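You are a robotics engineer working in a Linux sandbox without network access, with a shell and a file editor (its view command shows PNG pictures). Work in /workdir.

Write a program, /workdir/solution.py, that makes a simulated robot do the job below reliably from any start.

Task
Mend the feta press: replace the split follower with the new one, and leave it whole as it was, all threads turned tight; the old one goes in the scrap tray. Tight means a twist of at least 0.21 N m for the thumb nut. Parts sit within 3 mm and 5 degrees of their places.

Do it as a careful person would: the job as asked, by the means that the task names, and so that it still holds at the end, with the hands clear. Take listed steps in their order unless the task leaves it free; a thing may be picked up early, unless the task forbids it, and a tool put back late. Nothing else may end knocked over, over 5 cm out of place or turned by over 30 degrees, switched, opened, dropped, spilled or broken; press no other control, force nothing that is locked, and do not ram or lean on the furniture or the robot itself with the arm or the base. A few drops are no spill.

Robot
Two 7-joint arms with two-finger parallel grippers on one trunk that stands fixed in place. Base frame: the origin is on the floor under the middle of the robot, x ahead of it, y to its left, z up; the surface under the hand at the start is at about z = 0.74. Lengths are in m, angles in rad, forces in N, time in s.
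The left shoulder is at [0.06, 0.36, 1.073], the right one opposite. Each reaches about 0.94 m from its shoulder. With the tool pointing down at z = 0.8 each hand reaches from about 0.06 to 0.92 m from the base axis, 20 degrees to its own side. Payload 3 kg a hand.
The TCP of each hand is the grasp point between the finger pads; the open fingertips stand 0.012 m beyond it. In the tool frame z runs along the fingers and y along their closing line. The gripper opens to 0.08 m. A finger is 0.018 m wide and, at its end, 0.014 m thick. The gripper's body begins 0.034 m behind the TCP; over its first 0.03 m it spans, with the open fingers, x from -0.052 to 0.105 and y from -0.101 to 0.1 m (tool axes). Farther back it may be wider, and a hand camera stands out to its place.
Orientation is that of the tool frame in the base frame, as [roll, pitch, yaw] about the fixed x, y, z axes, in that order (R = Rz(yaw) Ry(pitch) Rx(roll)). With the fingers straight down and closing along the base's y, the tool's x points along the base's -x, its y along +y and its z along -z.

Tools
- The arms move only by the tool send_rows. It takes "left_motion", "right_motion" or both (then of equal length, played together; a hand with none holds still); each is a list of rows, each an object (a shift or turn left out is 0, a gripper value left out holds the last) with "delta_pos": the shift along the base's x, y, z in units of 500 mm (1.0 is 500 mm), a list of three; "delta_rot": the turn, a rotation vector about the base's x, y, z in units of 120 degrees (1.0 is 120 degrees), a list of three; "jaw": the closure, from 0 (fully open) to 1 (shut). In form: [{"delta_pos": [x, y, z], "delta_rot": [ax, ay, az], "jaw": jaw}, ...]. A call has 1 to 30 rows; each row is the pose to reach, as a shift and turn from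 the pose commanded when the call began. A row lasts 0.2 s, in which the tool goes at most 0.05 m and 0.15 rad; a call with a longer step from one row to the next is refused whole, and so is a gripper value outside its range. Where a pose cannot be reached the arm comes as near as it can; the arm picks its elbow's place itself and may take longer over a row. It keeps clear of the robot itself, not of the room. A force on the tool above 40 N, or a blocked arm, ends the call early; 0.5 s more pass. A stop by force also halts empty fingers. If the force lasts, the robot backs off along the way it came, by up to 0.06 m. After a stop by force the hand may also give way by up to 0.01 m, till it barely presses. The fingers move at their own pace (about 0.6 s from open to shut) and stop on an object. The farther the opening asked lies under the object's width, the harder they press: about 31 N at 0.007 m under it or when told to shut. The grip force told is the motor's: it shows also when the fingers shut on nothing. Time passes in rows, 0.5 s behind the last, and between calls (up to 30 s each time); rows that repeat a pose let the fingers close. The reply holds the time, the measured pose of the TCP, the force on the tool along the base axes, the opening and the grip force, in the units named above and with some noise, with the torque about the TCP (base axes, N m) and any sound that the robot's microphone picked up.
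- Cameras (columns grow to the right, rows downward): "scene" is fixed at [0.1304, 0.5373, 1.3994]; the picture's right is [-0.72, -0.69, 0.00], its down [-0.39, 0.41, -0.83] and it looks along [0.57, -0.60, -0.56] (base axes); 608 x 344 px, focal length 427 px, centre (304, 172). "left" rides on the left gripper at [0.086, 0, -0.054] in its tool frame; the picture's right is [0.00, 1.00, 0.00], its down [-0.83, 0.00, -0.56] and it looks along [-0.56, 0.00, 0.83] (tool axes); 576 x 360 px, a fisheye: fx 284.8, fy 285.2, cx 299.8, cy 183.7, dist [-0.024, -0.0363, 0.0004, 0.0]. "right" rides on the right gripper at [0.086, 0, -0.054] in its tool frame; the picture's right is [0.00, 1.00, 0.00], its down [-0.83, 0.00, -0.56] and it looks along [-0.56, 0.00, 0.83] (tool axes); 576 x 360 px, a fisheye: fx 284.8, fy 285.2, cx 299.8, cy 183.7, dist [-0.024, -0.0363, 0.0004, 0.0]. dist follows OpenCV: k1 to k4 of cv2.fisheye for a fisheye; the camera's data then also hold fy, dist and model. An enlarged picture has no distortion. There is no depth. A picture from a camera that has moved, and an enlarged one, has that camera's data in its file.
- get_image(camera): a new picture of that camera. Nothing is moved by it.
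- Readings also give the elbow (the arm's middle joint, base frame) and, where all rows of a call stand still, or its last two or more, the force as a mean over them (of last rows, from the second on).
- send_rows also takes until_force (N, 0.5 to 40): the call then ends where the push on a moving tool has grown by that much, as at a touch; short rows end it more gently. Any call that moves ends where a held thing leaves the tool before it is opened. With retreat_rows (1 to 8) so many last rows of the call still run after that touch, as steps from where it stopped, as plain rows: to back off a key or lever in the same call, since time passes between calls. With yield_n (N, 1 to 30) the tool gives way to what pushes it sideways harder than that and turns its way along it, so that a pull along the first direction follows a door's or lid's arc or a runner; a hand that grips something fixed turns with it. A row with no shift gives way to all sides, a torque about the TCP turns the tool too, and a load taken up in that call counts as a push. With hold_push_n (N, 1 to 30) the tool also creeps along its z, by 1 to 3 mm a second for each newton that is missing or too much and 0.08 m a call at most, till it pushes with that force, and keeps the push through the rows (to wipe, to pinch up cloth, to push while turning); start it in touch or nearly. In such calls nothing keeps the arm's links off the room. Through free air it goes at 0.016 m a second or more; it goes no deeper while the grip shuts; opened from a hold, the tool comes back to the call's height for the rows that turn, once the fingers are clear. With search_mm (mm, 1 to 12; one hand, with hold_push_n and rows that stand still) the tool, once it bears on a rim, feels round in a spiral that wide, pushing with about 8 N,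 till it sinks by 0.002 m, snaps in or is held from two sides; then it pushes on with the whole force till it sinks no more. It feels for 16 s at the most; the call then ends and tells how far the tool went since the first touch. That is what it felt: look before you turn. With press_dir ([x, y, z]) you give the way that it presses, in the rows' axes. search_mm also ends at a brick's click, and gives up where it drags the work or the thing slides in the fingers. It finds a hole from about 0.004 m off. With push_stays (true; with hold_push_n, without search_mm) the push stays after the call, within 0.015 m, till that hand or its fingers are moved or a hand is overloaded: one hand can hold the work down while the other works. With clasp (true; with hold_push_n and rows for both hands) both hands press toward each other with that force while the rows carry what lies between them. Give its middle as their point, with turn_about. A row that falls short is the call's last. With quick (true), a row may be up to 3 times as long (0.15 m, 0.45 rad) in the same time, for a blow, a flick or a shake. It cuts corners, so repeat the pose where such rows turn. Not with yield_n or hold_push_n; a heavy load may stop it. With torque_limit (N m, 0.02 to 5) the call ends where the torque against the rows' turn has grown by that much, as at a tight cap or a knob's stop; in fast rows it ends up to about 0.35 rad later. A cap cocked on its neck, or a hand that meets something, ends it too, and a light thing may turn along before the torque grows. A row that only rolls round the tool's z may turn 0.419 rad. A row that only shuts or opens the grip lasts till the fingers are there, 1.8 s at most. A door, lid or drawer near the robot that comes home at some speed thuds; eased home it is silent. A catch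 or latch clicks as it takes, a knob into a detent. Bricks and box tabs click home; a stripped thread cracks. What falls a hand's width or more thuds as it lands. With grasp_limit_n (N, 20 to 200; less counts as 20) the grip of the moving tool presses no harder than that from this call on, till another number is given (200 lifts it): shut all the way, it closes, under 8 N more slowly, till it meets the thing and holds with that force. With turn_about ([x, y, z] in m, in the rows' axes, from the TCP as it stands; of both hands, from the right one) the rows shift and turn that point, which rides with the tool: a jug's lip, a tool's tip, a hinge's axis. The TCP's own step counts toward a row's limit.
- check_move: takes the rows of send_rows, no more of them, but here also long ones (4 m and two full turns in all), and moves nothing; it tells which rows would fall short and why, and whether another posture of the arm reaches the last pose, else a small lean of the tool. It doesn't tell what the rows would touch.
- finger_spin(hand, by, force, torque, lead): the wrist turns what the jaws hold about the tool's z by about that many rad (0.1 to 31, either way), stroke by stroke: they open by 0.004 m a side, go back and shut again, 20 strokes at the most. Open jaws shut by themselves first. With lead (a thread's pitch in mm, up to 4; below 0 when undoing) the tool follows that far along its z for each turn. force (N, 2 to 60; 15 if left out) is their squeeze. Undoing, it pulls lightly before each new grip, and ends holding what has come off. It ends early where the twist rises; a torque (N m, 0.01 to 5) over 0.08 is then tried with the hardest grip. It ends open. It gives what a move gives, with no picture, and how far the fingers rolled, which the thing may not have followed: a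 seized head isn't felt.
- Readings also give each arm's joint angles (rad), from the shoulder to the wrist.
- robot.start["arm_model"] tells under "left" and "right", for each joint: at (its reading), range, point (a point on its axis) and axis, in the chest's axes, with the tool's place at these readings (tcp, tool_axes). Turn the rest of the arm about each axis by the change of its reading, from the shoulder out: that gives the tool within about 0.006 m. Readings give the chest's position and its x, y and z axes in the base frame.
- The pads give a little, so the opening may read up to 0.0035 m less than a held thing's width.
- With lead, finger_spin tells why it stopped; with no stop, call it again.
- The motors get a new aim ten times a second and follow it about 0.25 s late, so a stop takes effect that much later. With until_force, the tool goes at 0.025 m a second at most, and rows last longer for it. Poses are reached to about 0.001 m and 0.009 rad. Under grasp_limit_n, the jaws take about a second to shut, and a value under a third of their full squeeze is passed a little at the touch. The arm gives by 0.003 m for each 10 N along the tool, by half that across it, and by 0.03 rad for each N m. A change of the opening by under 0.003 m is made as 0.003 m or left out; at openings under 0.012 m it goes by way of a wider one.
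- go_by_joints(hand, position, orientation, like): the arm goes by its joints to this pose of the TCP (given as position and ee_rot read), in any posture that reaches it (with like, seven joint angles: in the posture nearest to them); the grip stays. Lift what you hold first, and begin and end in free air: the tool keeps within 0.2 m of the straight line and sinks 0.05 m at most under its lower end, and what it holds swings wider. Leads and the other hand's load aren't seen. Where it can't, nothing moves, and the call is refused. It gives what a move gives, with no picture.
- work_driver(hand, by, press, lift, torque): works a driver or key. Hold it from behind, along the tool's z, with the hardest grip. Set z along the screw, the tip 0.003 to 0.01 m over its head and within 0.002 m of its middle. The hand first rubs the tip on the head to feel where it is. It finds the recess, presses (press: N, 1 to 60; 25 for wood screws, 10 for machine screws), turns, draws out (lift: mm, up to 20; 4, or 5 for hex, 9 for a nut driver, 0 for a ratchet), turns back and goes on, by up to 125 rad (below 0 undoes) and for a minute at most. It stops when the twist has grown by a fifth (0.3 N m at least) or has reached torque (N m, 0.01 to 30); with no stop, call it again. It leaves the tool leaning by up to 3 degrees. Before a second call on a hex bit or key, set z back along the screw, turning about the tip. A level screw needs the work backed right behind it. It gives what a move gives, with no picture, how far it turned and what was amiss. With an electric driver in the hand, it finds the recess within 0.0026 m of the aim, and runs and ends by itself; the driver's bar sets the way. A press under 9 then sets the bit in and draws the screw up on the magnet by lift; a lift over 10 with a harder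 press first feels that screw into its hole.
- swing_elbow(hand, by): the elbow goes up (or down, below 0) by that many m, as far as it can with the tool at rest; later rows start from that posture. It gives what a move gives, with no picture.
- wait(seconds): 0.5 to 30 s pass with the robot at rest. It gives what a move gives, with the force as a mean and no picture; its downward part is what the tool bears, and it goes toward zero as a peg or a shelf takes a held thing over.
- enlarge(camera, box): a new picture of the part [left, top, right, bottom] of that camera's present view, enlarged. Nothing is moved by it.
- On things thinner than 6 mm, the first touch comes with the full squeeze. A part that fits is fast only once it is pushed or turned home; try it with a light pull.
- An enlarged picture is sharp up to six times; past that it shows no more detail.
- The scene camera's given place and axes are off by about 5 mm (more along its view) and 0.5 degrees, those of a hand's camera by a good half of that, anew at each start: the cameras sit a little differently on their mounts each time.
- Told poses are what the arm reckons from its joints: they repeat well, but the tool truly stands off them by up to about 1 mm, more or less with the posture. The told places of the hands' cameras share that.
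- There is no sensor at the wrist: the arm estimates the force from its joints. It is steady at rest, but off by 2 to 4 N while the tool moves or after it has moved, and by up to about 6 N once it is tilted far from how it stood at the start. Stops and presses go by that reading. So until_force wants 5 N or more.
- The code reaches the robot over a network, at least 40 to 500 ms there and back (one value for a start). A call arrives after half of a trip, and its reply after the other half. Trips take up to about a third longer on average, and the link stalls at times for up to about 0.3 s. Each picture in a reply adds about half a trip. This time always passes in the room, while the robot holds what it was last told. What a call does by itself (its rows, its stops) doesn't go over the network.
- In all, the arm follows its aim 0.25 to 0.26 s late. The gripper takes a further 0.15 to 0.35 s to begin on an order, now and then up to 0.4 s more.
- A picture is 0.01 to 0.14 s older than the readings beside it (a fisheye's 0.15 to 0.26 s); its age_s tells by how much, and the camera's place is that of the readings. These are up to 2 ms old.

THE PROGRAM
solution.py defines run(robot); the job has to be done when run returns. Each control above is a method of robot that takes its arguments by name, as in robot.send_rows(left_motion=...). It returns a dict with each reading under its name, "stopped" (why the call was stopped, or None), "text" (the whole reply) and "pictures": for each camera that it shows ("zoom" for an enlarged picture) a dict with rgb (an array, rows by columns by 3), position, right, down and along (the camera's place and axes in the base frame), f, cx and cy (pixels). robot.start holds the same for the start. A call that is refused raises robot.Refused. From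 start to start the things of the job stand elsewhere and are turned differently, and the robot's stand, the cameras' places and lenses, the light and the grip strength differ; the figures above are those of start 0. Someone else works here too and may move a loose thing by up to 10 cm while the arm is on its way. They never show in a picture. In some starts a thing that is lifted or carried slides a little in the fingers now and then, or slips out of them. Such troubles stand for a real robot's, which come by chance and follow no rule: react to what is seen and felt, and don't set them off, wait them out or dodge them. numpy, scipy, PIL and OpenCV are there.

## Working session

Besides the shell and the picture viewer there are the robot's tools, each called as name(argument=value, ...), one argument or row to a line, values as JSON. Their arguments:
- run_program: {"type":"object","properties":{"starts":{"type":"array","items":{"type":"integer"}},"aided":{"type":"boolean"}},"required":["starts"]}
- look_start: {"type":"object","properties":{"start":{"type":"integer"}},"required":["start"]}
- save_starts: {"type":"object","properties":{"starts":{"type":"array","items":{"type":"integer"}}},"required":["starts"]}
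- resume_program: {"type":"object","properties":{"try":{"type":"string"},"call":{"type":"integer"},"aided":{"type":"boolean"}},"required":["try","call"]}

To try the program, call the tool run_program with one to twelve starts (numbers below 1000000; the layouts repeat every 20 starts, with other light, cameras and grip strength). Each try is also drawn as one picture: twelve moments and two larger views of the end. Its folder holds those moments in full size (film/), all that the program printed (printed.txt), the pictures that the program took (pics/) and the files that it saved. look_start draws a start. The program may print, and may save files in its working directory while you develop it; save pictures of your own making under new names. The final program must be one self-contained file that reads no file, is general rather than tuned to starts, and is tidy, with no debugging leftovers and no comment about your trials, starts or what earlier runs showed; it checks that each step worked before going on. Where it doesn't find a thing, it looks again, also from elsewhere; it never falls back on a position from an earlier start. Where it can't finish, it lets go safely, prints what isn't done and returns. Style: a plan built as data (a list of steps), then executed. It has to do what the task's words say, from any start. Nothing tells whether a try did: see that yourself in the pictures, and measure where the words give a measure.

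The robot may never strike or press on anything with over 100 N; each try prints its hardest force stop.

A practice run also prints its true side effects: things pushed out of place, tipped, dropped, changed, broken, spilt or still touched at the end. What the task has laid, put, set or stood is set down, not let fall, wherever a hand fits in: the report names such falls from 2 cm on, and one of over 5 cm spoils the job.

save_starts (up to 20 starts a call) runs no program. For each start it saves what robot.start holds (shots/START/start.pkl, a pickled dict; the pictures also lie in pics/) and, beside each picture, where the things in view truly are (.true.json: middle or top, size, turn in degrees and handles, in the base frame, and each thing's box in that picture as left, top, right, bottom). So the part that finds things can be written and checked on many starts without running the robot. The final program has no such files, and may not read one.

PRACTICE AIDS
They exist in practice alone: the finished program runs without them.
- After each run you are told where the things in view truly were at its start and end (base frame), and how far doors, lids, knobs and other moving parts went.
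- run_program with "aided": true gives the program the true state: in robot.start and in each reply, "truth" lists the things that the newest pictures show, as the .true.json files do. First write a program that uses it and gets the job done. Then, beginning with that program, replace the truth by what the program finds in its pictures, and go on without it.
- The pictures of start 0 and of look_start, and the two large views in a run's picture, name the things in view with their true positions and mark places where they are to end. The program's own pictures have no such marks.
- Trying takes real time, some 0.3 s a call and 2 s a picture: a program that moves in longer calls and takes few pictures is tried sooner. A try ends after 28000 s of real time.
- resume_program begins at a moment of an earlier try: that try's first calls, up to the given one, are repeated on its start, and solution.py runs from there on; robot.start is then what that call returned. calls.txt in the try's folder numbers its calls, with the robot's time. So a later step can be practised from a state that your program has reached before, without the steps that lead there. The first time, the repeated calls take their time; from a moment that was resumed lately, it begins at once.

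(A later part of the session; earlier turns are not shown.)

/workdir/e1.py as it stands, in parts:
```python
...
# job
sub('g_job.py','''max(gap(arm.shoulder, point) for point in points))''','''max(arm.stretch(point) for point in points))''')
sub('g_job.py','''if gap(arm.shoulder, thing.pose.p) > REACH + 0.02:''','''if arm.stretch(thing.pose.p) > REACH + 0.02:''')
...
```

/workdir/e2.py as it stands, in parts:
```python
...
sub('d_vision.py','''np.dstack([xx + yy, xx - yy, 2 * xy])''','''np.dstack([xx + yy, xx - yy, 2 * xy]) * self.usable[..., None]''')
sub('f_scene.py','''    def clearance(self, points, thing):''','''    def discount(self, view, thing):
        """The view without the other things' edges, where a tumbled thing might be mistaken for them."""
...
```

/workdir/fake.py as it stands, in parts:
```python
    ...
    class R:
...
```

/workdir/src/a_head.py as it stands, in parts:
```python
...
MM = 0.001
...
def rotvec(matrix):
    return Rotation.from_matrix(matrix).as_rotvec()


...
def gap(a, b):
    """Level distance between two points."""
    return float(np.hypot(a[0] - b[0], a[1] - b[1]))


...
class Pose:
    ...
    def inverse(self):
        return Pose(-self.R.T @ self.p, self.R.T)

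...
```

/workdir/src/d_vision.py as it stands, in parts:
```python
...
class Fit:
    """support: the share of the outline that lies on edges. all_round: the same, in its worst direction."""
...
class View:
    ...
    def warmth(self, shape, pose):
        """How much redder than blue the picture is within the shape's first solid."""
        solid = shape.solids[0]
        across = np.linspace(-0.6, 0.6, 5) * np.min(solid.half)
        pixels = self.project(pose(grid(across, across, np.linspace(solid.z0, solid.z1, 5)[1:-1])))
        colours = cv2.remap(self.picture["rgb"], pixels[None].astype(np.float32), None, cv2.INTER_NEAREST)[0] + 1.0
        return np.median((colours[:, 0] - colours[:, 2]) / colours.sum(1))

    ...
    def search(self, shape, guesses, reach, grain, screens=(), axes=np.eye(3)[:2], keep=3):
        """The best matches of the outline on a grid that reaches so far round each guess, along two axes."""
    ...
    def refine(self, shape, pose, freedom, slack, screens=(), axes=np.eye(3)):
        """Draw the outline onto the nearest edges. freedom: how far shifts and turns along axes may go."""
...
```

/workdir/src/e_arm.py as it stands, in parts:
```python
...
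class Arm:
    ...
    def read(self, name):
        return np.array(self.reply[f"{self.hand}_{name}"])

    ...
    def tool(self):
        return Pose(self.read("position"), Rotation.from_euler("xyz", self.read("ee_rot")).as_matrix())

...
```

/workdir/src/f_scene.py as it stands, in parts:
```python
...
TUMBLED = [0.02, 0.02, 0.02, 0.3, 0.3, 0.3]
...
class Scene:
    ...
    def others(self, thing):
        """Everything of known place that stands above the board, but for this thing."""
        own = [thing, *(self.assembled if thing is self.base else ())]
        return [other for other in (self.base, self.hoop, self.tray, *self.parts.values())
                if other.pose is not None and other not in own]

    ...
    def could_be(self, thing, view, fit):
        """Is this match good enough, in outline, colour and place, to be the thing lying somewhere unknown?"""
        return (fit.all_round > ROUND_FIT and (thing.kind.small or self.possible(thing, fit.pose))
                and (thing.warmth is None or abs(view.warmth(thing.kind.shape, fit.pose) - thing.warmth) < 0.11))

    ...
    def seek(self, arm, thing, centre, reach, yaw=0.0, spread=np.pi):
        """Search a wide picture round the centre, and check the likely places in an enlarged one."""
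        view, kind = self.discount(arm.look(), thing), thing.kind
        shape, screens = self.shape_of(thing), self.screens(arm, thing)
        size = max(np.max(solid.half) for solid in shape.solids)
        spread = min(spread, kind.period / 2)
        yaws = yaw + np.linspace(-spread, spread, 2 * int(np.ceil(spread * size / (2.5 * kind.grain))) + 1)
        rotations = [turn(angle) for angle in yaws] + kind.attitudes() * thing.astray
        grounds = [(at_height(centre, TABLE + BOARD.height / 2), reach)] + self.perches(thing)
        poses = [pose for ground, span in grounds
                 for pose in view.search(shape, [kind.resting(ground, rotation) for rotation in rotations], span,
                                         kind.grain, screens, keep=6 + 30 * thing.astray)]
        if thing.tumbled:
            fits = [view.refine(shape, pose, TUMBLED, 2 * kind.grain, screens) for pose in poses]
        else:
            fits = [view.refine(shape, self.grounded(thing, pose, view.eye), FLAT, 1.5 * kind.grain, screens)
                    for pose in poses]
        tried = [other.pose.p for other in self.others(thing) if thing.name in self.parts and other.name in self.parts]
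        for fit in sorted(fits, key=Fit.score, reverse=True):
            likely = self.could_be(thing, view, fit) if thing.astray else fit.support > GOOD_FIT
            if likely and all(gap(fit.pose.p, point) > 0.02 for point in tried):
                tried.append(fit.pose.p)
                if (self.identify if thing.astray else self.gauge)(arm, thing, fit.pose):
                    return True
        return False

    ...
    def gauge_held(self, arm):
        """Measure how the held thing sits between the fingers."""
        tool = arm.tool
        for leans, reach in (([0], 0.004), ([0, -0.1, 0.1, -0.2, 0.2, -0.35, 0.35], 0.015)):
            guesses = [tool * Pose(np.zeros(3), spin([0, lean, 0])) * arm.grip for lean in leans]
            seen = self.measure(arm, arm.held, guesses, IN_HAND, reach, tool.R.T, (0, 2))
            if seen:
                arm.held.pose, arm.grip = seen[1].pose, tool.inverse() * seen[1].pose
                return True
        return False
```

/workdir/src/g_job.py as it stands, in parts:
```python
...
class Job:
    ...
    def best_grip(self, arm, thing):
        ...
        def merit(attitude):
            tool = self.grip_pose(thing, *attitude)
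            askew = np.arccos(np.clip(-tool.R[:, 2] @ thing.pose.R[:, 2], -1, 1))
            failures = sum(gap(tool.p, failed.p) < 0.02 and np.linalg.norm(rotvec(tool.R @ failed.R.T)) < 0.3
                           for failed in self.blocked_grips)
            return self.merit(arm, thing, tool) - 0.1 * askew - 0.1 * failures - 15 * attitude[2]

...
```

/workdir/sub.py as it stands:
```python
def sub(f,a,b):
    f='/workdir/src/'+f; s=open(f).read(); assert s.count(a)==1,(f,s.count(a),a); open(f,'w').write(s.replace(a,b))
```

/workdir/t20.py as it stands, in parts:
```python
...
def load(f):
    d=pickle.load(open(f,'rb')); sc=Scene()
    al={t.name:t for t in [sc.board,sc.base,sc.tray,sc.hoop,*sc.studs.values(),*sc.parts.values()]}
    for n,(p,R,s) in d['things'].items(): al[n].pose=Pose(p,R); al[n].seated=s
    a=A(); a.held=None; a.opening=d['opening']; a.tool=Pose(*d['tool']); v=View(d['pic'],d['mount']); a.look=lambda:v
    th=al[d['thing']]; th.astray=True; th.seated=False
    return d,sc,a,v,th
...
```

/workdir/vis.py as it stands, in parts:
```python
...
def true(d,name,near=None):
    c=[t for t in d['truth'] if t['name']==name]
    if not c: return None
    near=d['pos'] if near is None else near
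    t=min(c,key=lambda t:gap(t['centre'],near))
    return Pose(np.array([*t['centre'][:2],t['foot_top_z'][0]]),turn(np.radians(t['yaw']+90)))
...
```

View /workdir/v/d.png

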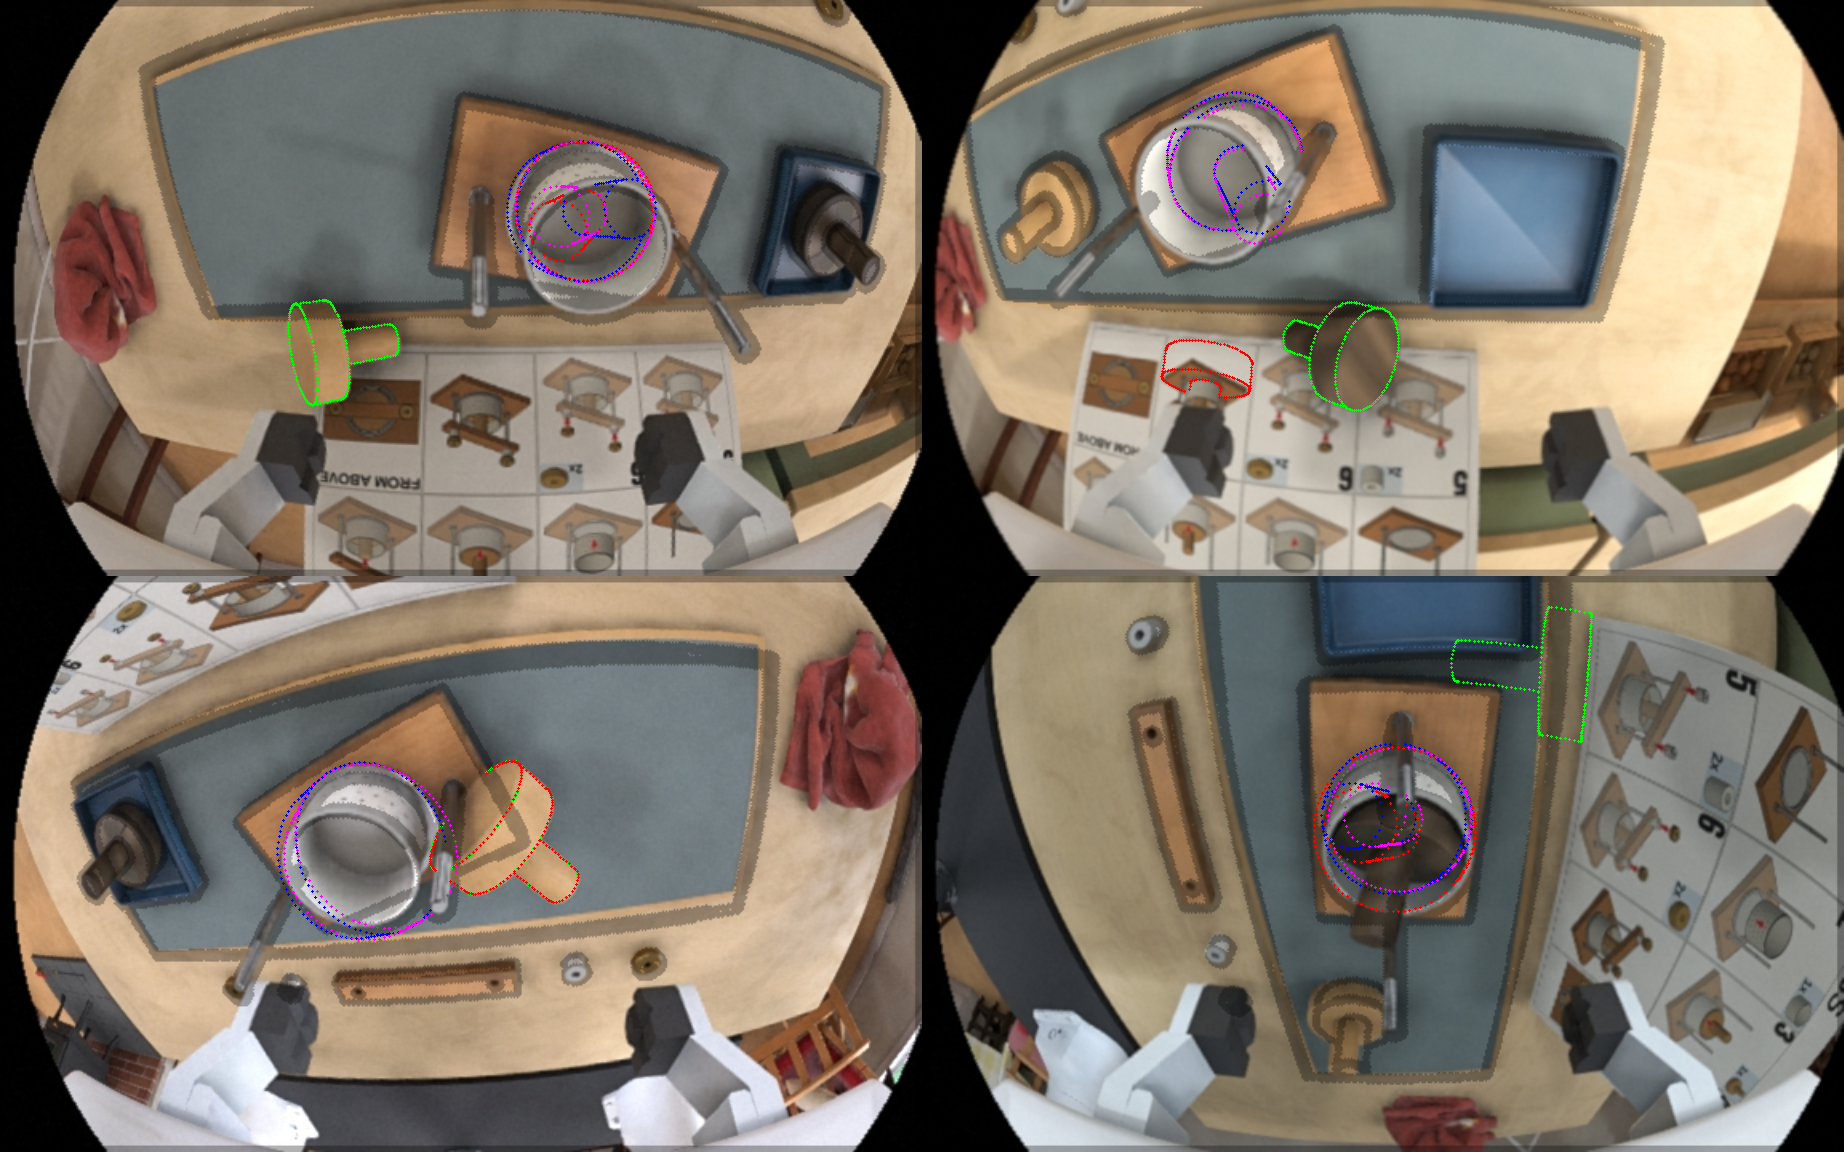

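```bash
cd /workdir && rm -rf src && mv src_tmp src && cat > e3.py <<'EOF'
from sub import sub
sub('f_scene.py','''        tried = [other.pose.p for other in self.others(thing) if thing.name in self.parts and other.name in self.parts]
        for fit in sorted(fits, key=Fit.score, reverse=True):
''','''        tried = [other.pose.p for other in self.others(thing) if thing.name in self.parts and other.name in self.parts]
        for fit in sorted(fits, key=Fit.score, reverse=True)[:12 if thing.tumbled else None]:
''')
sub('f_scene.py','''        fits = [view.refine(shape, pose, TUMBLED, 2 * kind.grain, screens) for pose in poses]
''','''        fits = [view.refine(shape, pose, TUMBLED, 2 * kind.grain, screens) for pose in poses]
            fits = [fit for fit in fits if self.could_be(thing, view, fit)]
''')
sub('f_scene.py','''                arm.held.pose, arm.grip = seen[1].pose, tool.inverse() * seen[1].pose
''','''                arm.held.pose, arm.grip = seen[1].pose, tool.inverse() * seen[1].pose
                arm.held.warmth = arm.held.warmth or seen[0].warmth(arm.held.kind.shape, seen[1].pose)
''')
EOF
PYTHONPATH=. python3 e3.py && sh build.sh && sed -n 135,175p src/f_scene.py; grep -h 'GAUGE.*split_follower' runs/016_start10[3-9]/log.txt | cut -c1-75 | head -40
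```

```text
1569 solution.py
            return TABLE
        for ground, thickness in ((self.base, PLATE), (self.tray, 4 * MM), (self.board, BOARD.height)):
            if ground.pose is not None and ground is not thing and (ground is self.board or thing.seat is not None):
                if ground.kind.shape.solids[0].outside(ground.pose.inverse()(point[None]))[0] < 0:
                    return ground.pose.p[2] + thickness
        return TABLE

    def grounded(self, thing, pose, eye):
        """The pose slid along the line of sight until the thing stands on something."""
        ray = pose(thing.kind.height / 2 * UP) - eye
        lowest = pose.p[2] - thing.kind.shape.depth(pose.R)
        return pose.shifted(ray * (self.floor(pose.p, thing) - lowest) / ray[2])

    def perches(self, thing):
        """Places on the press where a fallen thing may lie: the middle of each, and how far it reaches."""
        levels = [(PLATE, 0.09)] * thing.astray + [(PLATE + HOOP.height, 0.06), (BASE.height, 0.03)] * thing.tumbled
        return [(self.base.pose(level * UP), span) for level, span in levels]

    def seek(self, arm, thing, centre, reach, yaw=0.0, spread=np.pi):
        """Search a wide picture round the centre, and check the likely places in an enlarged one."""
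        view, kind = arm.look(), thing.kind
        shape, screens = self.shape_of(thing), self.screens(arm, thing)
        size = max(np.max(solid.half) for solid in shape.solids)
        spread = min(spread, kind.period / 2)
        yaws = yaw + np.linspace(-spread, spread, 2 * int(np.ceil(spread * size / (2.5 * kind.grain))) + 1)
        rotations = [turn(angle) for angle in yaws] + kind.attitudes() * thing.astray
        grounds = [(at_height(centre, TABLE + BOARD.height / 2), reach)] + self.perches(thing)
        poses = [pose for ground, span in grounds
                 for pose in view.search(shape, [kind.resting(ground, rotation) for rotation in rotations], span,
                                         kind.grain, screens, keep=6 + 30 * thing.astray)]
        if thing.tumbled:
            fits = [view.refine(shape, pose, TUMBLED, 2 * kind.grain, screens) for pose in poses]
            fits = [fit for fit in fits if self.could_be(thing, view, fit)]
        else:
            fits = [view.refine(shape, self.grounded(thing, pose, view.eye), FLAT, 1.5 * kind.grain, screens)
                    for pose in poses]
        tried = [other.pose.p for other in self.others(thing) if thing.name in self.parts and other.name in self.parts]
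        for fit in sorted(fits, key=Fit.score, reverse=True)[:12 if thing.tumbled else None]:
            likely = self.could_be(thing, view, fit) if thing.astray else fit.support > GOOD_FIT
            if likely and all(gap(fit.pose.p, point) > 0.02 for point in tried):
                tried.append(fit.pose.p)
 542.9  GAUGE 074_l_split_follower OK 0.72/0.46 w0.11 [651.1, 47.6, 769.0] 
 546.9  GAUGE 075_l_split_follower OK 0.59/0.32 w0.10 [651.2, 48.4, 769.0] 
 556.1  GAUGE 076_l_split_follower OK 0.82/0.72 w0.12 [652.4, 49.2, 851.4] 
 567.9  GAUGE 079_l_split_follower OK 0.82/0.72 w0.11 [648.4, 301.1, 783.0]
 576.2  GAUGE 080_l_split_follower OK 0.87/0.77 w0.08 [647.7, 301.7, 751.9]
 461.2  GAUGE 081_l_split_follower OK 0.64/0.48 w0.10 [624.3, 12.7, 769.0] 
 464.4  GAUGE 082_l_split_follower OK 0.63/0.38 w0.09 [623.3, 12.7, 769.0] 
 471.5  GAUGE 083_l_split_follower OK 0.80/0.72 w0.11 [624.0, 11.7, 851.6] 
 482.6  GAUGE 085_l_split_follower FAIL 0.21/0.12 w0.03 [599.8, 46.3, 812.4
 482.6  GAUGE 086_l_split_follower FAIL 0.24/0.10 w0.03 [605.5, 49.9, 812.5
 482.6  GAUGE 087_l_split_follower FAIL 0.24/0.19 w0.15 [812.8, 78.1, 783.4
 482.6  GAUGE 088_l_split_follower FAIL 0.21/0.13 w0.03 [598.5, 47.6, 812.5
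 493.1  GAUGE 090_l_split_follower FAIL 0.24/0.18 w0.13 [780.1, 102.6, 783.
 493.1  GAUGE 091_l_split_follower FAIL 0.40/0.28 w0.03 [639.0, 62.1, 812.5
 493.1  GAUGE 092_l_split_follower FAIL 0.28/0.11 w0.04 [807.0, -61.3, 783.
 493.1  GAUGE 093_l_split_follower FAIL 0.34/0.13 w0.02 [675.6, 62.5, 812.5
 507.6  GAUGE 095_l_split_follower FAIL 0.28/0.12 w0.15 [734.0, 57.0, 783.5
 507.6  GAUGE 096_l_split_follower FAIL 0.18/0.07 w0.05 [592.6, 54.2, 812.5
 522.2  GAUGE 098_l_split_follower FAIL 0.24/0.19 w0.03 [667.8, 38.0, 812.6
 522.2  GAUGE 099_l_split_follower FAIL 0.25/0.18 w0.03 [667.7, 38.3, 812.6
 522.2  GAUGE 100_l_split_follower FAIL 0.28/0.21 w0.03 [663.7, 45.2, 812.5
 522.2  GAUGE 101_l_split_follower FAIL 0.45/0.20 w-0.02 [665.4, 153.5, 812
 522.2  GAUGE 102_l_split_follower FAIL 0.27/0.21 w0.03 [663.4, 44.8, 812.6
 522.2  GAUGE 103_l_split_follower FAIL 0.20/0.14 w0.19 [640.2, 100.3, 812.
 535.9  GAUGE 105_l_split_follower OK 0.55/0.25 w-0.03 [587.2, 313.6, 792.5
 545.2  GAUGE 107_l_split_follower FAIL 0.28/0.14 w0.23 [809.4, -194.5, 783
 545.2  GAUGE 108_l_split_follower FAIL 0.27/0.18 w0.14 [765.5, 62.9, 783.4
 554.6  GAUGE 110_l_split_follower FAIL 0.37/0.28 w0.05 [575.2, 32.2, 812.5
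 554.6  GAUGE 111_l_split_follower FAIL 0.37/0.20 w0.05 [575.5, 33.3, 812.7
 554.6  GAUGE 112_l_split_follower FAIL 0.20/0.14 w0.03 [609.6, 27.5, 812.5
 554.6  GAUGE 113_l_split_follower FAIL 0.24/0.14 w0.03 [634.4, 12.4, 812.5
 554.6  GAUGE 114_l_split_follower FAIL 0.38/0.30 w0.05 [575.5, 32.3, 812.6
 554.6  GAUGE 115_l_split_follower FAIL 0.24/0.15 w0.05 [572.8, 31.8, 812.5
 554.6  GAUGE 116_l_split_follower FAIL 0.36/0.23 w0.05 [575.5, 32.7, 812.5
 554.6  GAUGE 117_l_split_follower FAIL 0.27/0.19 w0.20 [562.9, 90.0, 812.4
 554.6  GAUGE 118_l_split_follower FAIL 0.22/0.15 w0.05 [598.8, 9.3, 812.5]
 565.6  GAUGE 120_l_split_follower OK 0.55/0.27 w-0.04 [616.9, 312.5, 796.4
 565.6  GAUGE 121_l_split_follower OK 0.53/0.25 w-0.03 [579.6, 313.1, 792.5
 575.3  GAUGE 123_l_split_follower FAIL 0.31/0.24 w0.06 [572.8, 7.3, 812.5]
 575.3  GAUGE 124_l_split_follower FAIL 0.37/0.20 w0.04 [608.4, 12.8, 812.4
```

```bash
cd /workdir && cat > e4.py <<'EOF'
from sub import sub
sub('f_scene.py','''            fits = [fit for fit in fits if self.could_be(thing, view, fit)]
''','')
sub('f_scene.py','''reverse=True)[:12 if thing.tumbled else None]:''','''reverse=True):''')
sub('g_job.py','''            failures = sum(gap(tool.p, failed.p) < 0.02 and np.linalg.norm(rotvec(tool.R @ failed.R.T)) < 0.3
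                           for failed in self.blocked_grips)
''','''            failures = sum(gap(tool.p, failed.p) < 0.02 and tool.p[2] < failed.p[2] + 5 * MM
                           and np.linalg.norm(rotvec(tool.R @ failed.R.T)) < 0.3 for failed in self.blocked_grips)
''')
EOF
PYTHONPATH=. python3 e4.py && sh build.sh && grep -h 'GAUGE.*_press .*TRUE' runs/016*/log.txt | sed 's/.*GAUGE//' | cut -c1-150 | awk '{print}' | tail -60; timeout 500 python3 fake.py 2>&1 | cut -c1-400
```

```text
1568 solution.py
 004_l_press OK 0.75/0.57 w0.07 [636.4, -41.1, 749.0] d [1.0, 0.4, 0.0] yaw -9.2 tilt 0.0  TRUE d[0.4, -1.1, 0.0] tilt 0
 017_r_press OK 0.76/0.62 w0.22 [635.9, -40.5, 749.0] d [3.7, -0.3, 0.0] yaw -9.5 tilt 0.0  TRUE d[-0.1, -0.5, 0.0] tilt 0
 025_l_press OK 0.80/0.62 w0.16 [635.4, -39.7, 749.0] d [-0.4, 0.8, 0.0] yaw -9.4 tilt 0.0  TRUE d[-0.6, 0.3, 0.0] tilt 0
 112_r_press OK 0.85/0.74 w0.05 [630.3, -43.3, 749.0] d [0.5, 0.8, 0.0] yaw -13.1 tilt 0.0  TRUE d[-1.7, -1.3, 0.0] tilt 0
 115_r_press OK 0.86/0.76 w0.05 [630.3, -43.3, 749.0] d [0.6, 0.8, 0.0] yaw -13.1 tilt 0.0  TRUE d[-1.7, -1.3, 0.0] tilt 0
 118_r_press OK 0.85/0.75 w0.05 [630.6, -43.3, 749.0] d [0.5, 0.8, 0.0] yaw -13.1 tilt 0.0  TRUE d[-1.4, -1.3, 0.0] tilt 0
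 120_r_press OK 0.83/0.69 w0.04 [631.0, -43.8, 749.0] d [0.4, -0.5, 0.0] yaw -13.0 tilt 0.0  TRUE d[-1.0, -1.8, 0.0] tilt 0
 004_l_press OK 0.79/0.69 w0.04 [545.7, 132.2, 749.0] d [0.8, 0.7, 0.0] yaw 0.9 tilt 0.0  TRUE d[-4.3, -3.8, 0.0] tilt 0
 016_r_press OK 0.74/0.63 w0.18 [549.8, 134.9, 749.0] d [4.1, 2.8, 0.0] yaw 0.9 tilt 0.0  TRUE d[-0.2, -1.1, 0.0] tilt 0
 025_l_press OK 0.83/0.66 w0.09 [549.5, 135.1, 749.0] d [4.7, 2.0, 0.0] yaw 1.0 tilt 0.0  TRUE d[-0.5, -0.9, 0.0] tilt 0
 103_l_press OK 0.82/0.54 w0.01 [550.0, 133.9, 749.0] d [-0.5, -1.2, 0.0] yaw 1.1 tilt 0.0  TRUE d[0.0, -2.1, 0.0] tilt 0
 004_l_press OK 0.79/0.70 w0.06 [685.6, 27.8, 749.0] d [1.5, 0.9, 0.0] yaw -5.2 tilt 0.0  TRUE d[-3.4, -1.2, 0.0] tilt 0
 016_r_press OK 0.81/0.64 w0.22 [689.0, 29.5, 749.0] d [3.4, 1.7, 0.0] yaw -4.5 tilt 0.0  TRUE d[-0.0, 0.5, 0.0] tilt 0
 024_l_press OK 0.80/0.61 w0.16 [687.5, 29.5, 749.0] d [-1.5, 0.0, 0.0] yaw -5.0 tilt 0.0  TRUE d[-1.5, 0.5, 0.0] tilt 0
 128_r_press OK 0.72/0.51 w0.04 [684.5, 28.4, 749.0] d [1.1, -0.4, 0.0] yaw -6.1 tilt 0.0  TRUE d[-1.5, 1.4, 0.0] tilt 0
 004_l_press OK 0.75/0.64 w0.04 [653.2, 46.2, 749.0] d [1.3, 0.9, 0.0] yaw -10.4 tilt 0.0  TRUE d[2.2, -1.8, 0.0] tilt 0
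 016_r_press OK 0.76/0.63 w0.21 [651.2, 49.3, 749.0] d [0.1, -0.2, 0.0] yaw -10.0 tilt 0.0  TRUE d[0.2, 1.3, 0.0] tilt 0
 024_l_press OK 0.81/0.63 w0.13 [651.3, 49.0, 749.0] d [0.1, -0.4, 0.0] yaw -10.0 tilt 0.0  TRUE d[0.3, 1.0, 0.0] tilt 0
 004_l_press OK 0.67/0.47 w0.06 [621.3, 12.6, 749.0] d [1.7, 0.0, 0.0] yaw 16.1 tilt 0.0  TRUE d[-1.7, -2.4, 0.0] tilt 0
 016_r_press OK 0.79/0.62 w0.20 [624.6, 14.7, 749.0] d [3.3, 2.1, 0.0] yaw 15.7 tilt 0.0  TRUE d[1.6, -0.3, 0.0] tilt 0
 025_l_press OK 0.74/0.60 w0.23 [623.4, 14.7, 749.0] d [1.0, 4.3, 0.0] yaw 15.7 tilt 0.0  TRUE d[0.4, -0.3, 0.0] tilt 0
 004_l_press OK 0.62/0.46 w0.10 [583.3, -33.1, 749.0] d [1.5, -0.6, 0.0] yaw 16.5 tilt 0.0  TRUE d[3.3, 4.9, 0.0] tilt 0
 016_r_press OK 0.78/0.61 w0.22 [581.2, -37.7, 749.0] d [-0.5, -1.0, 0.0] yaw 16.5 tilt 0.0  TRUE d[1.2, 0.3, 0.0] tilt 0
 025_l_press OK 0.69/0.45 w0.27 [580.9, -37.6, 749.0] d [-5.0, -0.8, 0.0] yaw 16.4 tilt 0.0  TRUE d[0.9, 0.4, 0.0] tilt 0
 004_l_press OK 0.70/0.51 w0.02 [603.6, 70.8, 749.0] d [1.0, 0.7, 0.0] yaw -2.1 tilt 0.0  TRUE d[-3.4, -0.2, 0.0] tilt 0
 017_r_press OK 0.71/0.54 w0.20 [607.2, 70.2, 749.0] d [-0.9, 0.4, 0.0] yaw -2.4 tilt 0.0  TRUE d[0.2, -0.8, 0.0] tilt 0
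 025_l_press OK 0.83/0.64 w0.09 [604.9, 69.9, 749.0] d [-2.3, -0.3, 0.0] yaw -2.6 tilt 0.0  TRUE d[-2.1, -1.1, 0.0] tilt 0
 004_l_press OK 0.72/0.53 w0.05 [603.7, -52.0, 749.0] d [0.7, 1.3, 0.0] yaw 19.7 tilt 0.0  TRUE d[-0.3, -3.0, 0.0] tilt 0
 016_r_press OK 0.76/0.50 w0.14 [605.0, -48.7, 749.0] d [1.3, 3.3, 0.0] yaw 20.1 tilt 0.0  TRUE d[1.0, 0.3, 0.0] tilt 0
 024_l_press OK 0.76/0.57 w0.23 [603.6, -49.2, 749.0] d [-1.4, -0.5, 0.0] yaw 19.8 tilt 0.0  TRUE d[-0.4, -0.2, 0.0] tilt 0
 004_l_press OK 0.69/0.52 w0.04 [604.5, -49.1, 749.0] d [1.5, -0.3, 0.0] yaw 5.1 tilt 0.0  TRUE d[0.5, 3.9, 0.0] tilt 0
 016_r_press OK 0.78/0.55 w0.13 [604.9, -51.8, 749.0] d [3.3, 0.1, 0.0] yaw 4.4 tilt 0.0  TRUE d[0.9, 1.2, 0.0] tilt 0
 024_l_press OK 0.79/0.67 w0.16 [604.4, -52.3, 749.0] d [-0.5, -0.5, 0.0] yaw 4.5 tilt 0.0  TRUE d[0.4, 0.7, 0.0] tilt 0
 113_r_press OK 0.75/0.50 w0.04 [603.3, -53.8, 749.0] d [2.2, 0.7, 0.0] yaw 2.6 tilt 0.0  TRUE d[1.3, 3.2, 0.0] tilt 0
 004_l_press OK 0.74/0.61 w0.04 [617.2, -19.4, 749.0] d [0.9, 0.9, 0.0] yaw 5.2 tilt 0.0  TRUE d[-2.8, 1.6, 0.0] tilt 0
 016_r_press OK 0.79/0.56 w0.25 [620.4, -20.3, 749.0] d [-0.0, -1.5, 0.0] yaw 5.0 tilt 0.0  TRUE d[0.4, 0.7, 0.0] tilt 0
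 024_l_press OK 0.83/0.67 w0.13 [621.4, -20.1, 749.0] d [4.5, -0.1, 0.0] yaw 5.1 tilt 0.0  TRUE d[1.4, 0.9, 0.0] tilt 0
l left nut [0.46, 0.2] y-0.1 l0.0>y0.0; r right nut [0.46, -0.28] y0.1 l0.0>y-0.0; r right spa [0.47, -0.2] y-0.0 l0.0>y-0.0; l left spac [0.47, 0.12] y0.0 l0.0>y0.0; r crossbar [0.46, -0.04] y1.4 l0.0>y1.6; l split fol [0.69, 0.26] y0.0 l0.0>y0.0; The press has its new follower and is tight again; the split one is in the scrap tray.
t 1038 calls 476 pics 141 cpu 14 [304.6, 0.0, 0.0, 0.0, 0.0, 0.0, 0.0]
l left nut [0.39, 0.4] y-0.1 l0.0>y0.0; Trouble: the left nut has slipped from the left hand
l left nut [0.39, 0.4] y3.1 l1.0>y0.0;   let go at tilt 100 -> 90
Trouble: the left nut is not yet seen to stand upright
l left nut [0.39, 0.4] y0.0 l0.5>y0.0;   let go at tilt 36 -> 0
Trouble: the left nut is not yet seen to stand upright
l left nut [0.39, 0.4] y0.0 l0.0>y0.0; l right nut [0.39, -0.08] y0.0 l0.0>y0.0; l right spa [0.39, 0.0] y0.0 l0.0>y0.0; Trouble: the right spacer has slipped from the left hand
l right spa [0.39, 0.0] y0.3 l0.5>y0.0;   let go at tilt 36 -> 0
Trouble: the right spacer is not yet seen to stand upright
l right spa [0.39, 0.0] y0.0 l0.0>y0.0; l left spac [0.39, 0.32] y0.0 l0.0>y0.0; l crossbar [0.39, 0.16] y-1.4 l0.0>y-1.6; l split fol [0.61, 0.35] y0.0 l0.0>y0.3; The press has its new follower and is tight again; the split one is in the scrap tray.
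t 1187 calls 542 pics 166 cpu 20 [191.0, 0.0, 0.0, 0.0, 0.0, 0.0, 0.0]
r left nut [0.4, 0.12] y0.1 l0.0>y-0.0; Trouble: the left nut has slipped from the right hand
r left nut [0.4, 0.12] y-3.0 l0.9>y2.4;   let go at tilt 9 -> 0
r right nut [0.4, -0.36] y2.3 l0.0>y-0.0; Trouble: the right nut has slipped from the right hand
r right nut [0.4, -0.36] y0.3 l0.4>y-0.0; r right spa [0.4, -0.28] y-0.0 l0.0>y-0.0; r left spac [0.4, 0.04] y-0.0 l0.0>y-0.0; r crossbar [0.4, -0.12] y1.9 l0.0>y1.6; Trouble: the crossbar has slipped from the right hand
r crossbar [0.4, -0.12] y-0.6 l0.0>y1.6; l split fol [0.62, 0.11] y0.0 l0.0>y0.0; Trouble: the new follower has slipped from the right hand
r new follo [0.35, -0.44] y2.0 l1.1>y-0.0; The press has its new follower and is tight again; the split one is in the scrap tray.
t 1199 calls 539 pics 165 cpu 19 [241.6, 0.0, 0.0, 0.0, 0.0, 0.0, 0.0]
l left nut [0.49, 0.27] y-0.1 l0.0>y0.0; Trouble: the left nut has slipped from the left hand
l left nut [0.49, 0.27] y-2.1 l0.4>y-2.1;   let go at tilt 108 -> 90
Trouble: the left nut is not yet seen to stand upright
l left nut [0.49, 0.27] y1.0 l0.5>y0.0;   let go at tilt 36 -> 0
Trouble: the left nut is not yet seen to stand upright
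l left nut [0.49, 0.27] y0.0 l0.0>y0.0; r right nut [0.49, -0.21] y0.1 l0.0>y-0.0; Trouble: the right nut has slipped from the right hand
r right nut [0.49, -0.21] y2.0 l0.0>y-0.0;   let go at tilt 64 -> 90
Trouble: the right nut is not yet seen to stand upright
r right nut [0.49, -0.21] y-0.0 l0.5>y-0.0;   let go at tilt 36 -> 0
Trouble: the right nut is not yet seen to stand upright
r right nut [0.49, -0.21] y-0.0 l0.0>y-0.0; r right spa [0.5, -0.13] y-0.0 l0.0>y-0.0; l left spac [0.5, 0.19] y0.0 l0.0>y0.0; l crossbar [0.49, 0.03] y-2.0 l0.0>y-1.6; l split fol [0.72, 0.24] y0.0 l0.0>y0.0; The press has its new follower and is tight again; the split one is in the scrap tray.
t 1384 calls 604 pics 175 cpu 29 [212.3, 0.0, 0.0, 0.0, 0.0, 0.0, 0.0]
l left nut [0.4, 0.38] y-0.1 l0.0>y0.0; l right nut [0.4, -0.1] y-0.1 l0.0>y0.0; l right spa [0.41, -0.02] y0.0 l0.0>y0.0; l left spac [0.41, 0.3] y0.0 l0.0>y0.0; l crossbar [0.38, 0.14] y-2.0 l0.0>y-1.6; l split fol [0.63, 0.33] y0.0 l0.0>y0.0; The press has its new follower and is tight again; the split one is in the scrap tray.
t 1010 calls 469 pics 141 cpu 12 [209.5, 0.0, 0.0, 0.0, 0.0, 0.0, 0.0]
```

```bash
cd /workdir && cat tab.py | head -40; ls runs/014_start22 | grep -v '^[0-9]'; grep -n -A22 'STEP put_on new follower' runs/016_start108/log.txt | cut -c1-170 | head -5;  grep -A45 'STEP put_on new follower' runs/016_start108/log.txt | grep -A32 'hoop' | cut -c1-170 | head -40
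```

```text
import json,pickle
for s in range(20):
    seen={}
    for c in ['scene','left','right']:
        t=json.load(open(f'shots/{s}/pics/000_{c}.true.json'))
        for th in t['things']:
            key=(th['name'],tuple(th.get('centre',th.get('top',[]))))
            seen[key]=th
    st=pickle.load(open(f'shots/{s}/start.pkl','rb'))
    out=f"{s:2d} L{st['left_position']} R{st['right_position']}\n    "
    for k,th in seen.items():
        if th['name'] in('nylon spacer','feta scrap','cheese hoop','crossbar','thumb nut','split follower'): continue
        out+=f"{th['name']} {k[1]} {th.get('yaw')}; "
        if 'size' not in th: out+=str(th)
    print(out)
calls.txt
film
film.png
log.txt
pics
printed.txt
solution.py
390: 675.4 STEP put_on new follower
391- 677.9   #382 l n3  [615.9, 235.7, 955.4] y0.00 e [-0.6, -0.1, 0.4] F [1.3, 1.2, 0.4] Tz 0.14 w46.4 j7 0.32 
392- 680.5   #383 l n9  [419.6, 460.0, 1050.1] y0.00 e [-0.4, 0.0, 0.1] F [1.7, -0.7, 0.6] Tz -0.16 w46.4 j7 -0.36 
393- 683.7   #384 r n8 o50 [578.3, -257.4, 955.5] y-0.00 e [0.2, -0.1, 0.5] F [-0.5, -0.6, 0.5] Tz 0.02 w50.5 j7 0.41 
394- 685.1   #385 r n3  [577.6, -257.5, 881.4] y-0.00 e [-0.5, -0.2, -0.1] F [0.0, 0.4, -0.3] Tz -0.1 w50.5 j7 0.57 
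 763.1  GAUGE 112_r_hoop OK 0.80/0.54 w0.05 [603.5, -54.1, 769.0] d [2.4, 0.4, 0.0] yaw 4.5 tilt 0.0  TRUE d[1.5, 0.9, 0.0] tilt 0
 763.1  GAUGE 113_r_press OK 0.75/0.50 w0.04 [603.3, -53.8, 749.0] d [2.2, 0.7, 0.0] yaw 2.6 tilt 0.0  TRUE d[1.3, 3.2, 0.0] tilt 0
 763.1  GAUGE 114_r_new_follower OK 0.74/0.56 w0.20 [632.8, -14.4, 942.9] d [1.4, -1.0, -0.3] yaw 56.2 tilt 0.4 grip [-0.6, -0.5, 77.6] TRUE d[0.8, 1.9, -1.1] tilt 0
 768.6   #437 r n14  [603.7, -53.5, 1020.8] y-0.80 e [0.3, -0.2, -0.2] F [1.5, 0.8, -1.5] Tz -0.16 w29.4 j7 0.84 
 770.2   #438 r n4  [603.1, -53.5, 909.2] y-0.80 e [-0.3, -0.2, -0.4] F [0.5, 0.5, -1.4] Tz 0.05 w29.4 j7 0.77 
 773.6   #439 r n13  [603.2, -53.5, 897.9] y-0.80 e [-0.2, -0.2, -0.7] F [-0.2, -0.4, 0.5] Tz 0.0 w29.4 j7 0.77 
 778.5   #440 r n20  [603.7, -53.5, 845.9] y-0.80 e [0.0, 0.0, 0.0] F [-0.9, 1.1, -0.7] Tz 0.05 w29.4 j7 0.73 STOP stopped in row 20 (right hand): the force on the tool c
 779.9   #441 r n0 o46 [603.7, -53.5, 845.9] y-0.80 e [0.0, 0.0, 0.0] F [-1.1, 1.3, 0.2] Tz 0.05 w46.2 j7 0.73 
 781.5   #442 r n4  [604.3, -53.5, 897.4] y-0.80 e [0.6, 0.0, -0.5] F [-1.3, 0.0, -1.5] Tz -0.09 w46.2 j7 0.76 
 781.5  GAUGE 115_r_new_follower OK 0.75/0.33 w0.20 [603.6, -51.9, 768.3] d [-0.1, 2.2, 0.0] yaw -41.1 tilt 0.0  TRUE d[0.6, 1.1, -0.7] tilt 0
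 781.5 STEP put_on crossbar
 783.9   #444 r n3  [603.9, -54.0, 954.8] y-0.80 e [0.2, -0.5, -0.2] F [-0.4, 1.1, 0.3] Tz -0.18 w46.2 j7 0.80 
 788.9   #445 r n19 o52 [409.8, -70.0, 954.8] y1.66 e [-0.1, 0.0, -0.2] F [1.1, 0.5, -1.2] Tz 0.01 w52.4 j7 -1.22 
 791.1   #446 r n6  [409.6, -70.1, 793.9] y1.66 e [-0.3, -0.1, -1.0] F [-0.3, 0.4, -0.5] Tz -0.08 w52.4 j7 -0.39 
 791.1  GAUGE 116_r_crossbar OK 0.91/0.76 w0.20 [409.9, -70.0, 739.1] d [0.1, 0.2, 0.2] yaw 4.9 tilt 0.4  TRUE d[0.9, 2.1, -0.9] tilt 0
 794.4   #448 r n9  [410.1, -69.9, 755.7] y1.66 e [0.2, -0.0, -0.4] F [-0.8, -0.4, 1.4] Tz -0.04 w52.4 j7 -0.29 
 794.4  GAUGE 117_r_crossbar OK 0.82/0.67 w0.16 [409.8, -70.3, 739.2] d [-0.1, -0.4, 0.1] yaw 4.9 tilt 0.1  TRUE d[0.8, 1.6, -0.8] tilt 0
 796.2   #450 r n2  [410.1, -70.0, 755.7] y1.66 e [0.3, 0.4, -0.5] F [-0.7, -0.4, 1.3] Tz -0.04 w52.4 j7 -0.29 
 798.1   #451 r n0 o0 [410.1, -70.0, 755.7] y1.66 e [0.3, 0.4, -0.5] F [-1.9, -0.8, 3.3] Tz 0.05 w31.6 j7 -0.29 
 799.4   #452 r n3  [410.0, -70.2, 771.0] y1.66 e [0.2, 0.2, -0.2] F [0.6, -0.7, -2.3] Tz -0.19 w31.6 j7 -0.33 
 799.4  GAUGE 118_r_crossbar OK 0.86/0.72 w0.15 [410.6, -70.3, 754.6] d [0.5, 0.2, 0.1] yaw 4.9 tilt 0.2 grip [0.2, -0.5, 16.4] TRUE d[0.6, 1.6, -0.4] tilt 0
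 802.3   #454 r n6  [409.7, -69.9, 959.2] y1.66 e [-0.1, 0.5, -0.8] F [0.8, 0.7, -0.9] Tz -0.11 w31.6 j7 -1.22 
 803.5   #455 r n2  [452.3, -35.0, 960.5] y1.64 e [-0.2, -0.1, 0.5] F [-0.5, 0.7, 0.0] Tz -0.08 w31.6 j7 -0.79 
 803.5 DROP crossbar [452.3, -35.0, 960.5]
 803.5    HEARD ['heard: thud']
 804.8   #456 r n0 o40 [452.7, -34.9, 960.1] y1.64 e [0.2, -0.0, 0.1] F [-0.2, 0.4, 0.2] Tz -0.04 w39.4 j7 -0.79 
 807.7 TROUBLE Trouble('the crossbar has slipped from the right hand') 
 807.7 STEP recover
 811.2   #460 r n2 o43 [452.6, -34.9, 960.1] y1.64 e [0.1, -0.0, 0.1] F [-0.4, 0.6, 0.0] Tz -0.04 w42.9 j7 -0.79 
 815.2   #461 r n13 o80 [393.3, -35.4, 1014.9] y0.00 e [0.2, -0.4, -0.1] F [0.6, -0.1, -1.2] Tz -0.03 w79.9 j7 0.33 
 815.2  GAUGE 120_r_crossbar FAIL 0.43/0.27 w0.23 [542.5, -51.7, 769.0] d [0.6, 9.6, -0.0] yaw 3.0 tilt 1.4  TRUE d[291.6, 1.4, 29.0] tilt 180
 815.2  SEEK 119_r_seek_crossbar False  cpu 11.3
 830.9   #464 r n13 o80 [454.9, -94.6, 1014.6] y1.60 e [0.0, 0.4, -0.4] F [-1.2, 0.2, 0.9] Tz 0.06 w79.9 j7 -1.20 
```

```bash
cd /workdir && cat > t22.py <<'EOF'
import re,glob,ast,numpy as np
for f in sorted(glob.glob('runs/01[1236]*/log.txt')):
    L=open(f).read().split('\n'); on=False; rows=[]
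    for l in L:
        if 'STEP put_on new follower' in l: on=True
        if 'STEP put_on crossbar' in l: on=False
        m=re.search(r'GAUGE \d+_(\w)_(hoop|press|new_follower) OK .*?(\[.*?\]) d .*TRUE d(\[.*?\])',l)
        if on and m: p=np.array(ast.literal_eval(m[3])); d=np.array(ast.literal_eval(m[4])); rows.append((m[2],p,p-d))
    H=[r for r in rows if r[0]=='hoop']; P=[r for r in rows if r[0]=='press']; F=[r for r in rows if r[0]=='new_follower']
    if H and P and F:
        b=P[-1][2]; r=lambda v:np.round(v[:2],1).tolist()
        print(f.split('/')[1],'hoop-base true',r(H[-1][2]-b),'base err',r(P[-1][1]-b),'hoop err',r(H[-1][1]-H[-1][2]),'follower-base true',r(F[-1][2]-b))
EOF
python3 t22.py; python3 - <<'EOF'
import json
t=json.load(open('/workdir/shots/0/pics/000_left.true.json'))
for th in t['things']: print(th)
EOF
```

```text
012_start11 hoop-base true [-1.0, -2.0] base err [0.9, -2.5] hoop err [1.6, -0.6] follower-base true [-1.0, -2.0]
012_start13 hoop-base true [0.0, -1.0] base err [0.3, -1.0] hoop err [-0.7, -0.7] follower-base true [0.0, -1.0]
012_start14 hoop-base true [0.0, 2.0] base err [0.3, 2.6] hoop err [0.5, 0.5] follower-base true [-1.0, 2.0]
012_start16 hoop-base true [0.0, 0.0] base err [1.0, -1.8] hoop err [0.7, -2.0] follower-base true [-1.0, -1.0]
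012_start19 hoop-base true [1.0, 2.0] base err [0.4, 2.5] hoop err [0.3, 1.2] follower-base true [0.0, 1.0]
012_start8 hoop-base true [-1.0, -1.0] base err [-1.2, -1.8] hoop err [-0.7, -1.1] follower-base true [0.0, -1.0]
012_start9 hoop-base true [1.0, 2.0] base err [0.0, 2.3] hoop err [-1.2, 0.6] follower-base true [0.0, 3.0]
013_start10 hoop-base true [0.0, 0.0] base err [-0.4, 0.8] hoop err [-0.5, 0.7] follower-base true [-2.0, 1.0]
013_start19 hoop-base true [0.0, 1.0] base err [0.0, 2.8] hoop err [-0.2, 1.5] follower-base true [-1.0, 2.0]
013_start8 hoop-base true [0.0, 0.0] base err [-1.0, -0.7] hoop err [-1.0, -0.7] follower-base true [0.0, 1.0]
013_start9 hoop-base true [-1.0, 1.0] base err [-0.2, 1.4] hoop err [-0.1, 0.0] follower-base true [-1.0, 0.0]
016_start100 hoop-base true [-1.0, 0.0] base err [-1.0, -1.8] hoop err [-0.6, -1.6] follower-base true [-2.0, -2.0]
016_start101 hoop-base true [1.0, -1.0] base err [0.0, -2.1] hoop err [-0.9, -0.8] follower-base true [-1.0, 0.0]
016_start102 hoop-base true [-1.0, 2.0] base err [-1.5, 1.4] hoop err [-1.2, 0.8] follower-base true [-2.0, 1.0]
016_start108 hoop-base true [0.0, 2.0] base err [1.3, 3.2] hoop err [1.5, 0.9] follower-base true [1.0, 4.0]
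{'name': 'press base', 'centre': [0.636, -0.04, 0.828], 'size': [0.2, 0.13, 0.158], 'yaw': -100.0, 'tilt': 0, 'foot_top_z': [0.749, 0.907], 'box': [51, 22, 211, 144]}
{'name': 'cheese hoop', 'centre': [0.636, -0.04, 0.799], 'size': [0.096, 0.096, 0.06], 'yaw': -100.0, 'tilt': 0, 'foot_top_z': [0.769, 0.829], 'box': [92, 49, 172, 133]}
{'name': 'new follower', 'centre': [0.684, -0.253, 0.794], 'size': [0.087, 0.087, 0.09], 'yaw': 167.0, 'tilt': 0, 'foot_top_z': [0.749, 0.839], 'box': [42, 115, 87, 153]}
{'name': 'crossbar', 'centre': [0.636, -0.04, 0.867], 'size': [0.196, 0.032, 0.016], 'yaw': -100.0, 'tilt': 0, 'foot_top_z': [0.859, 0.875], 'box': [52, 68, 178, 141]}
{'name': 'nylon spacer', 'centre': [0.649, 0.034, 0.885], 'size': [0.022, 0.022, 0.02], 'yaw': -100.0, 'tilt': 0, 'foot_top_z': [0.875, 0.895], 'box': [142, 103, 160, 124]}
{'name': 'nylon spacer', 'centre': [0.624, -0.114, 0.885], 'size': [0.022, 0.022, 0.02], 'yaw': -100.0, 'tilt': 0, 'foot_top_z': [0.875, 0.895], 'box': [57, 100, 75, 123]}
{'name': 'thumb nut', 'centre': [0.649, 0.034, 0.903], 'size': [0.032, 0.032, 0.016], 'yaw': -100.0, 'tilt': 0, 'foot_top_z': [0.895, 0.911], 'box': [124, 105, 154, 140]}
{'name': 'thumb nut', 'centre': [0.624, -0.114, 0.903], 'size': [0.032, 0.032, 0.016], 'yaw': -100.0, 'tilt': 0, 'foot_top_z': [0.895, 0.911], 'box': [45, 102, 67, 133]}
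{'name': 'split follower', 'centre': [0.636, -0.04, 0.814], 'size': [0.087, 0.087, 0.09], 'yaw': -100.0, 'tilt': 0, 'foot_top_z': [0.769, 0.859], 'box': [108, 59, 153, 102]}
{'name': 'feta scrap', 'top': [0.687, 0.25, 0.753], 'size': [0.132, 0.132], 'yaw': -90.0}
{'name': 'scrap tray', 'centre': [0.687, 0.25, 0.761], 'size': [0.14, 0.14, 0.025], 'yaw': -90.0, 'tilt': 0, 'foot_top_z': [0.749, 0.774], 'box': [280, 57, 388, 152]}
{'name': 'press board', 'centre': [0.648, -0.005, 0.744], 'size': [0.7, 0.26, 0.009], 'yaw': -90.0, 'tilt': 0, 'foot_top_z': [0.74, 0.749], 'box': [21, -2, 416, 169]}
{'name': 'press leaflet', 'centre': [0.901, -0.003, 0.873], 'size': [0.42, 0.193, 0.265], 'yaw': -89.0, 'tilt': 0, 'foot_top_z': [0.74, 1.005], 'box': [61, 167, 303, 357]}
```

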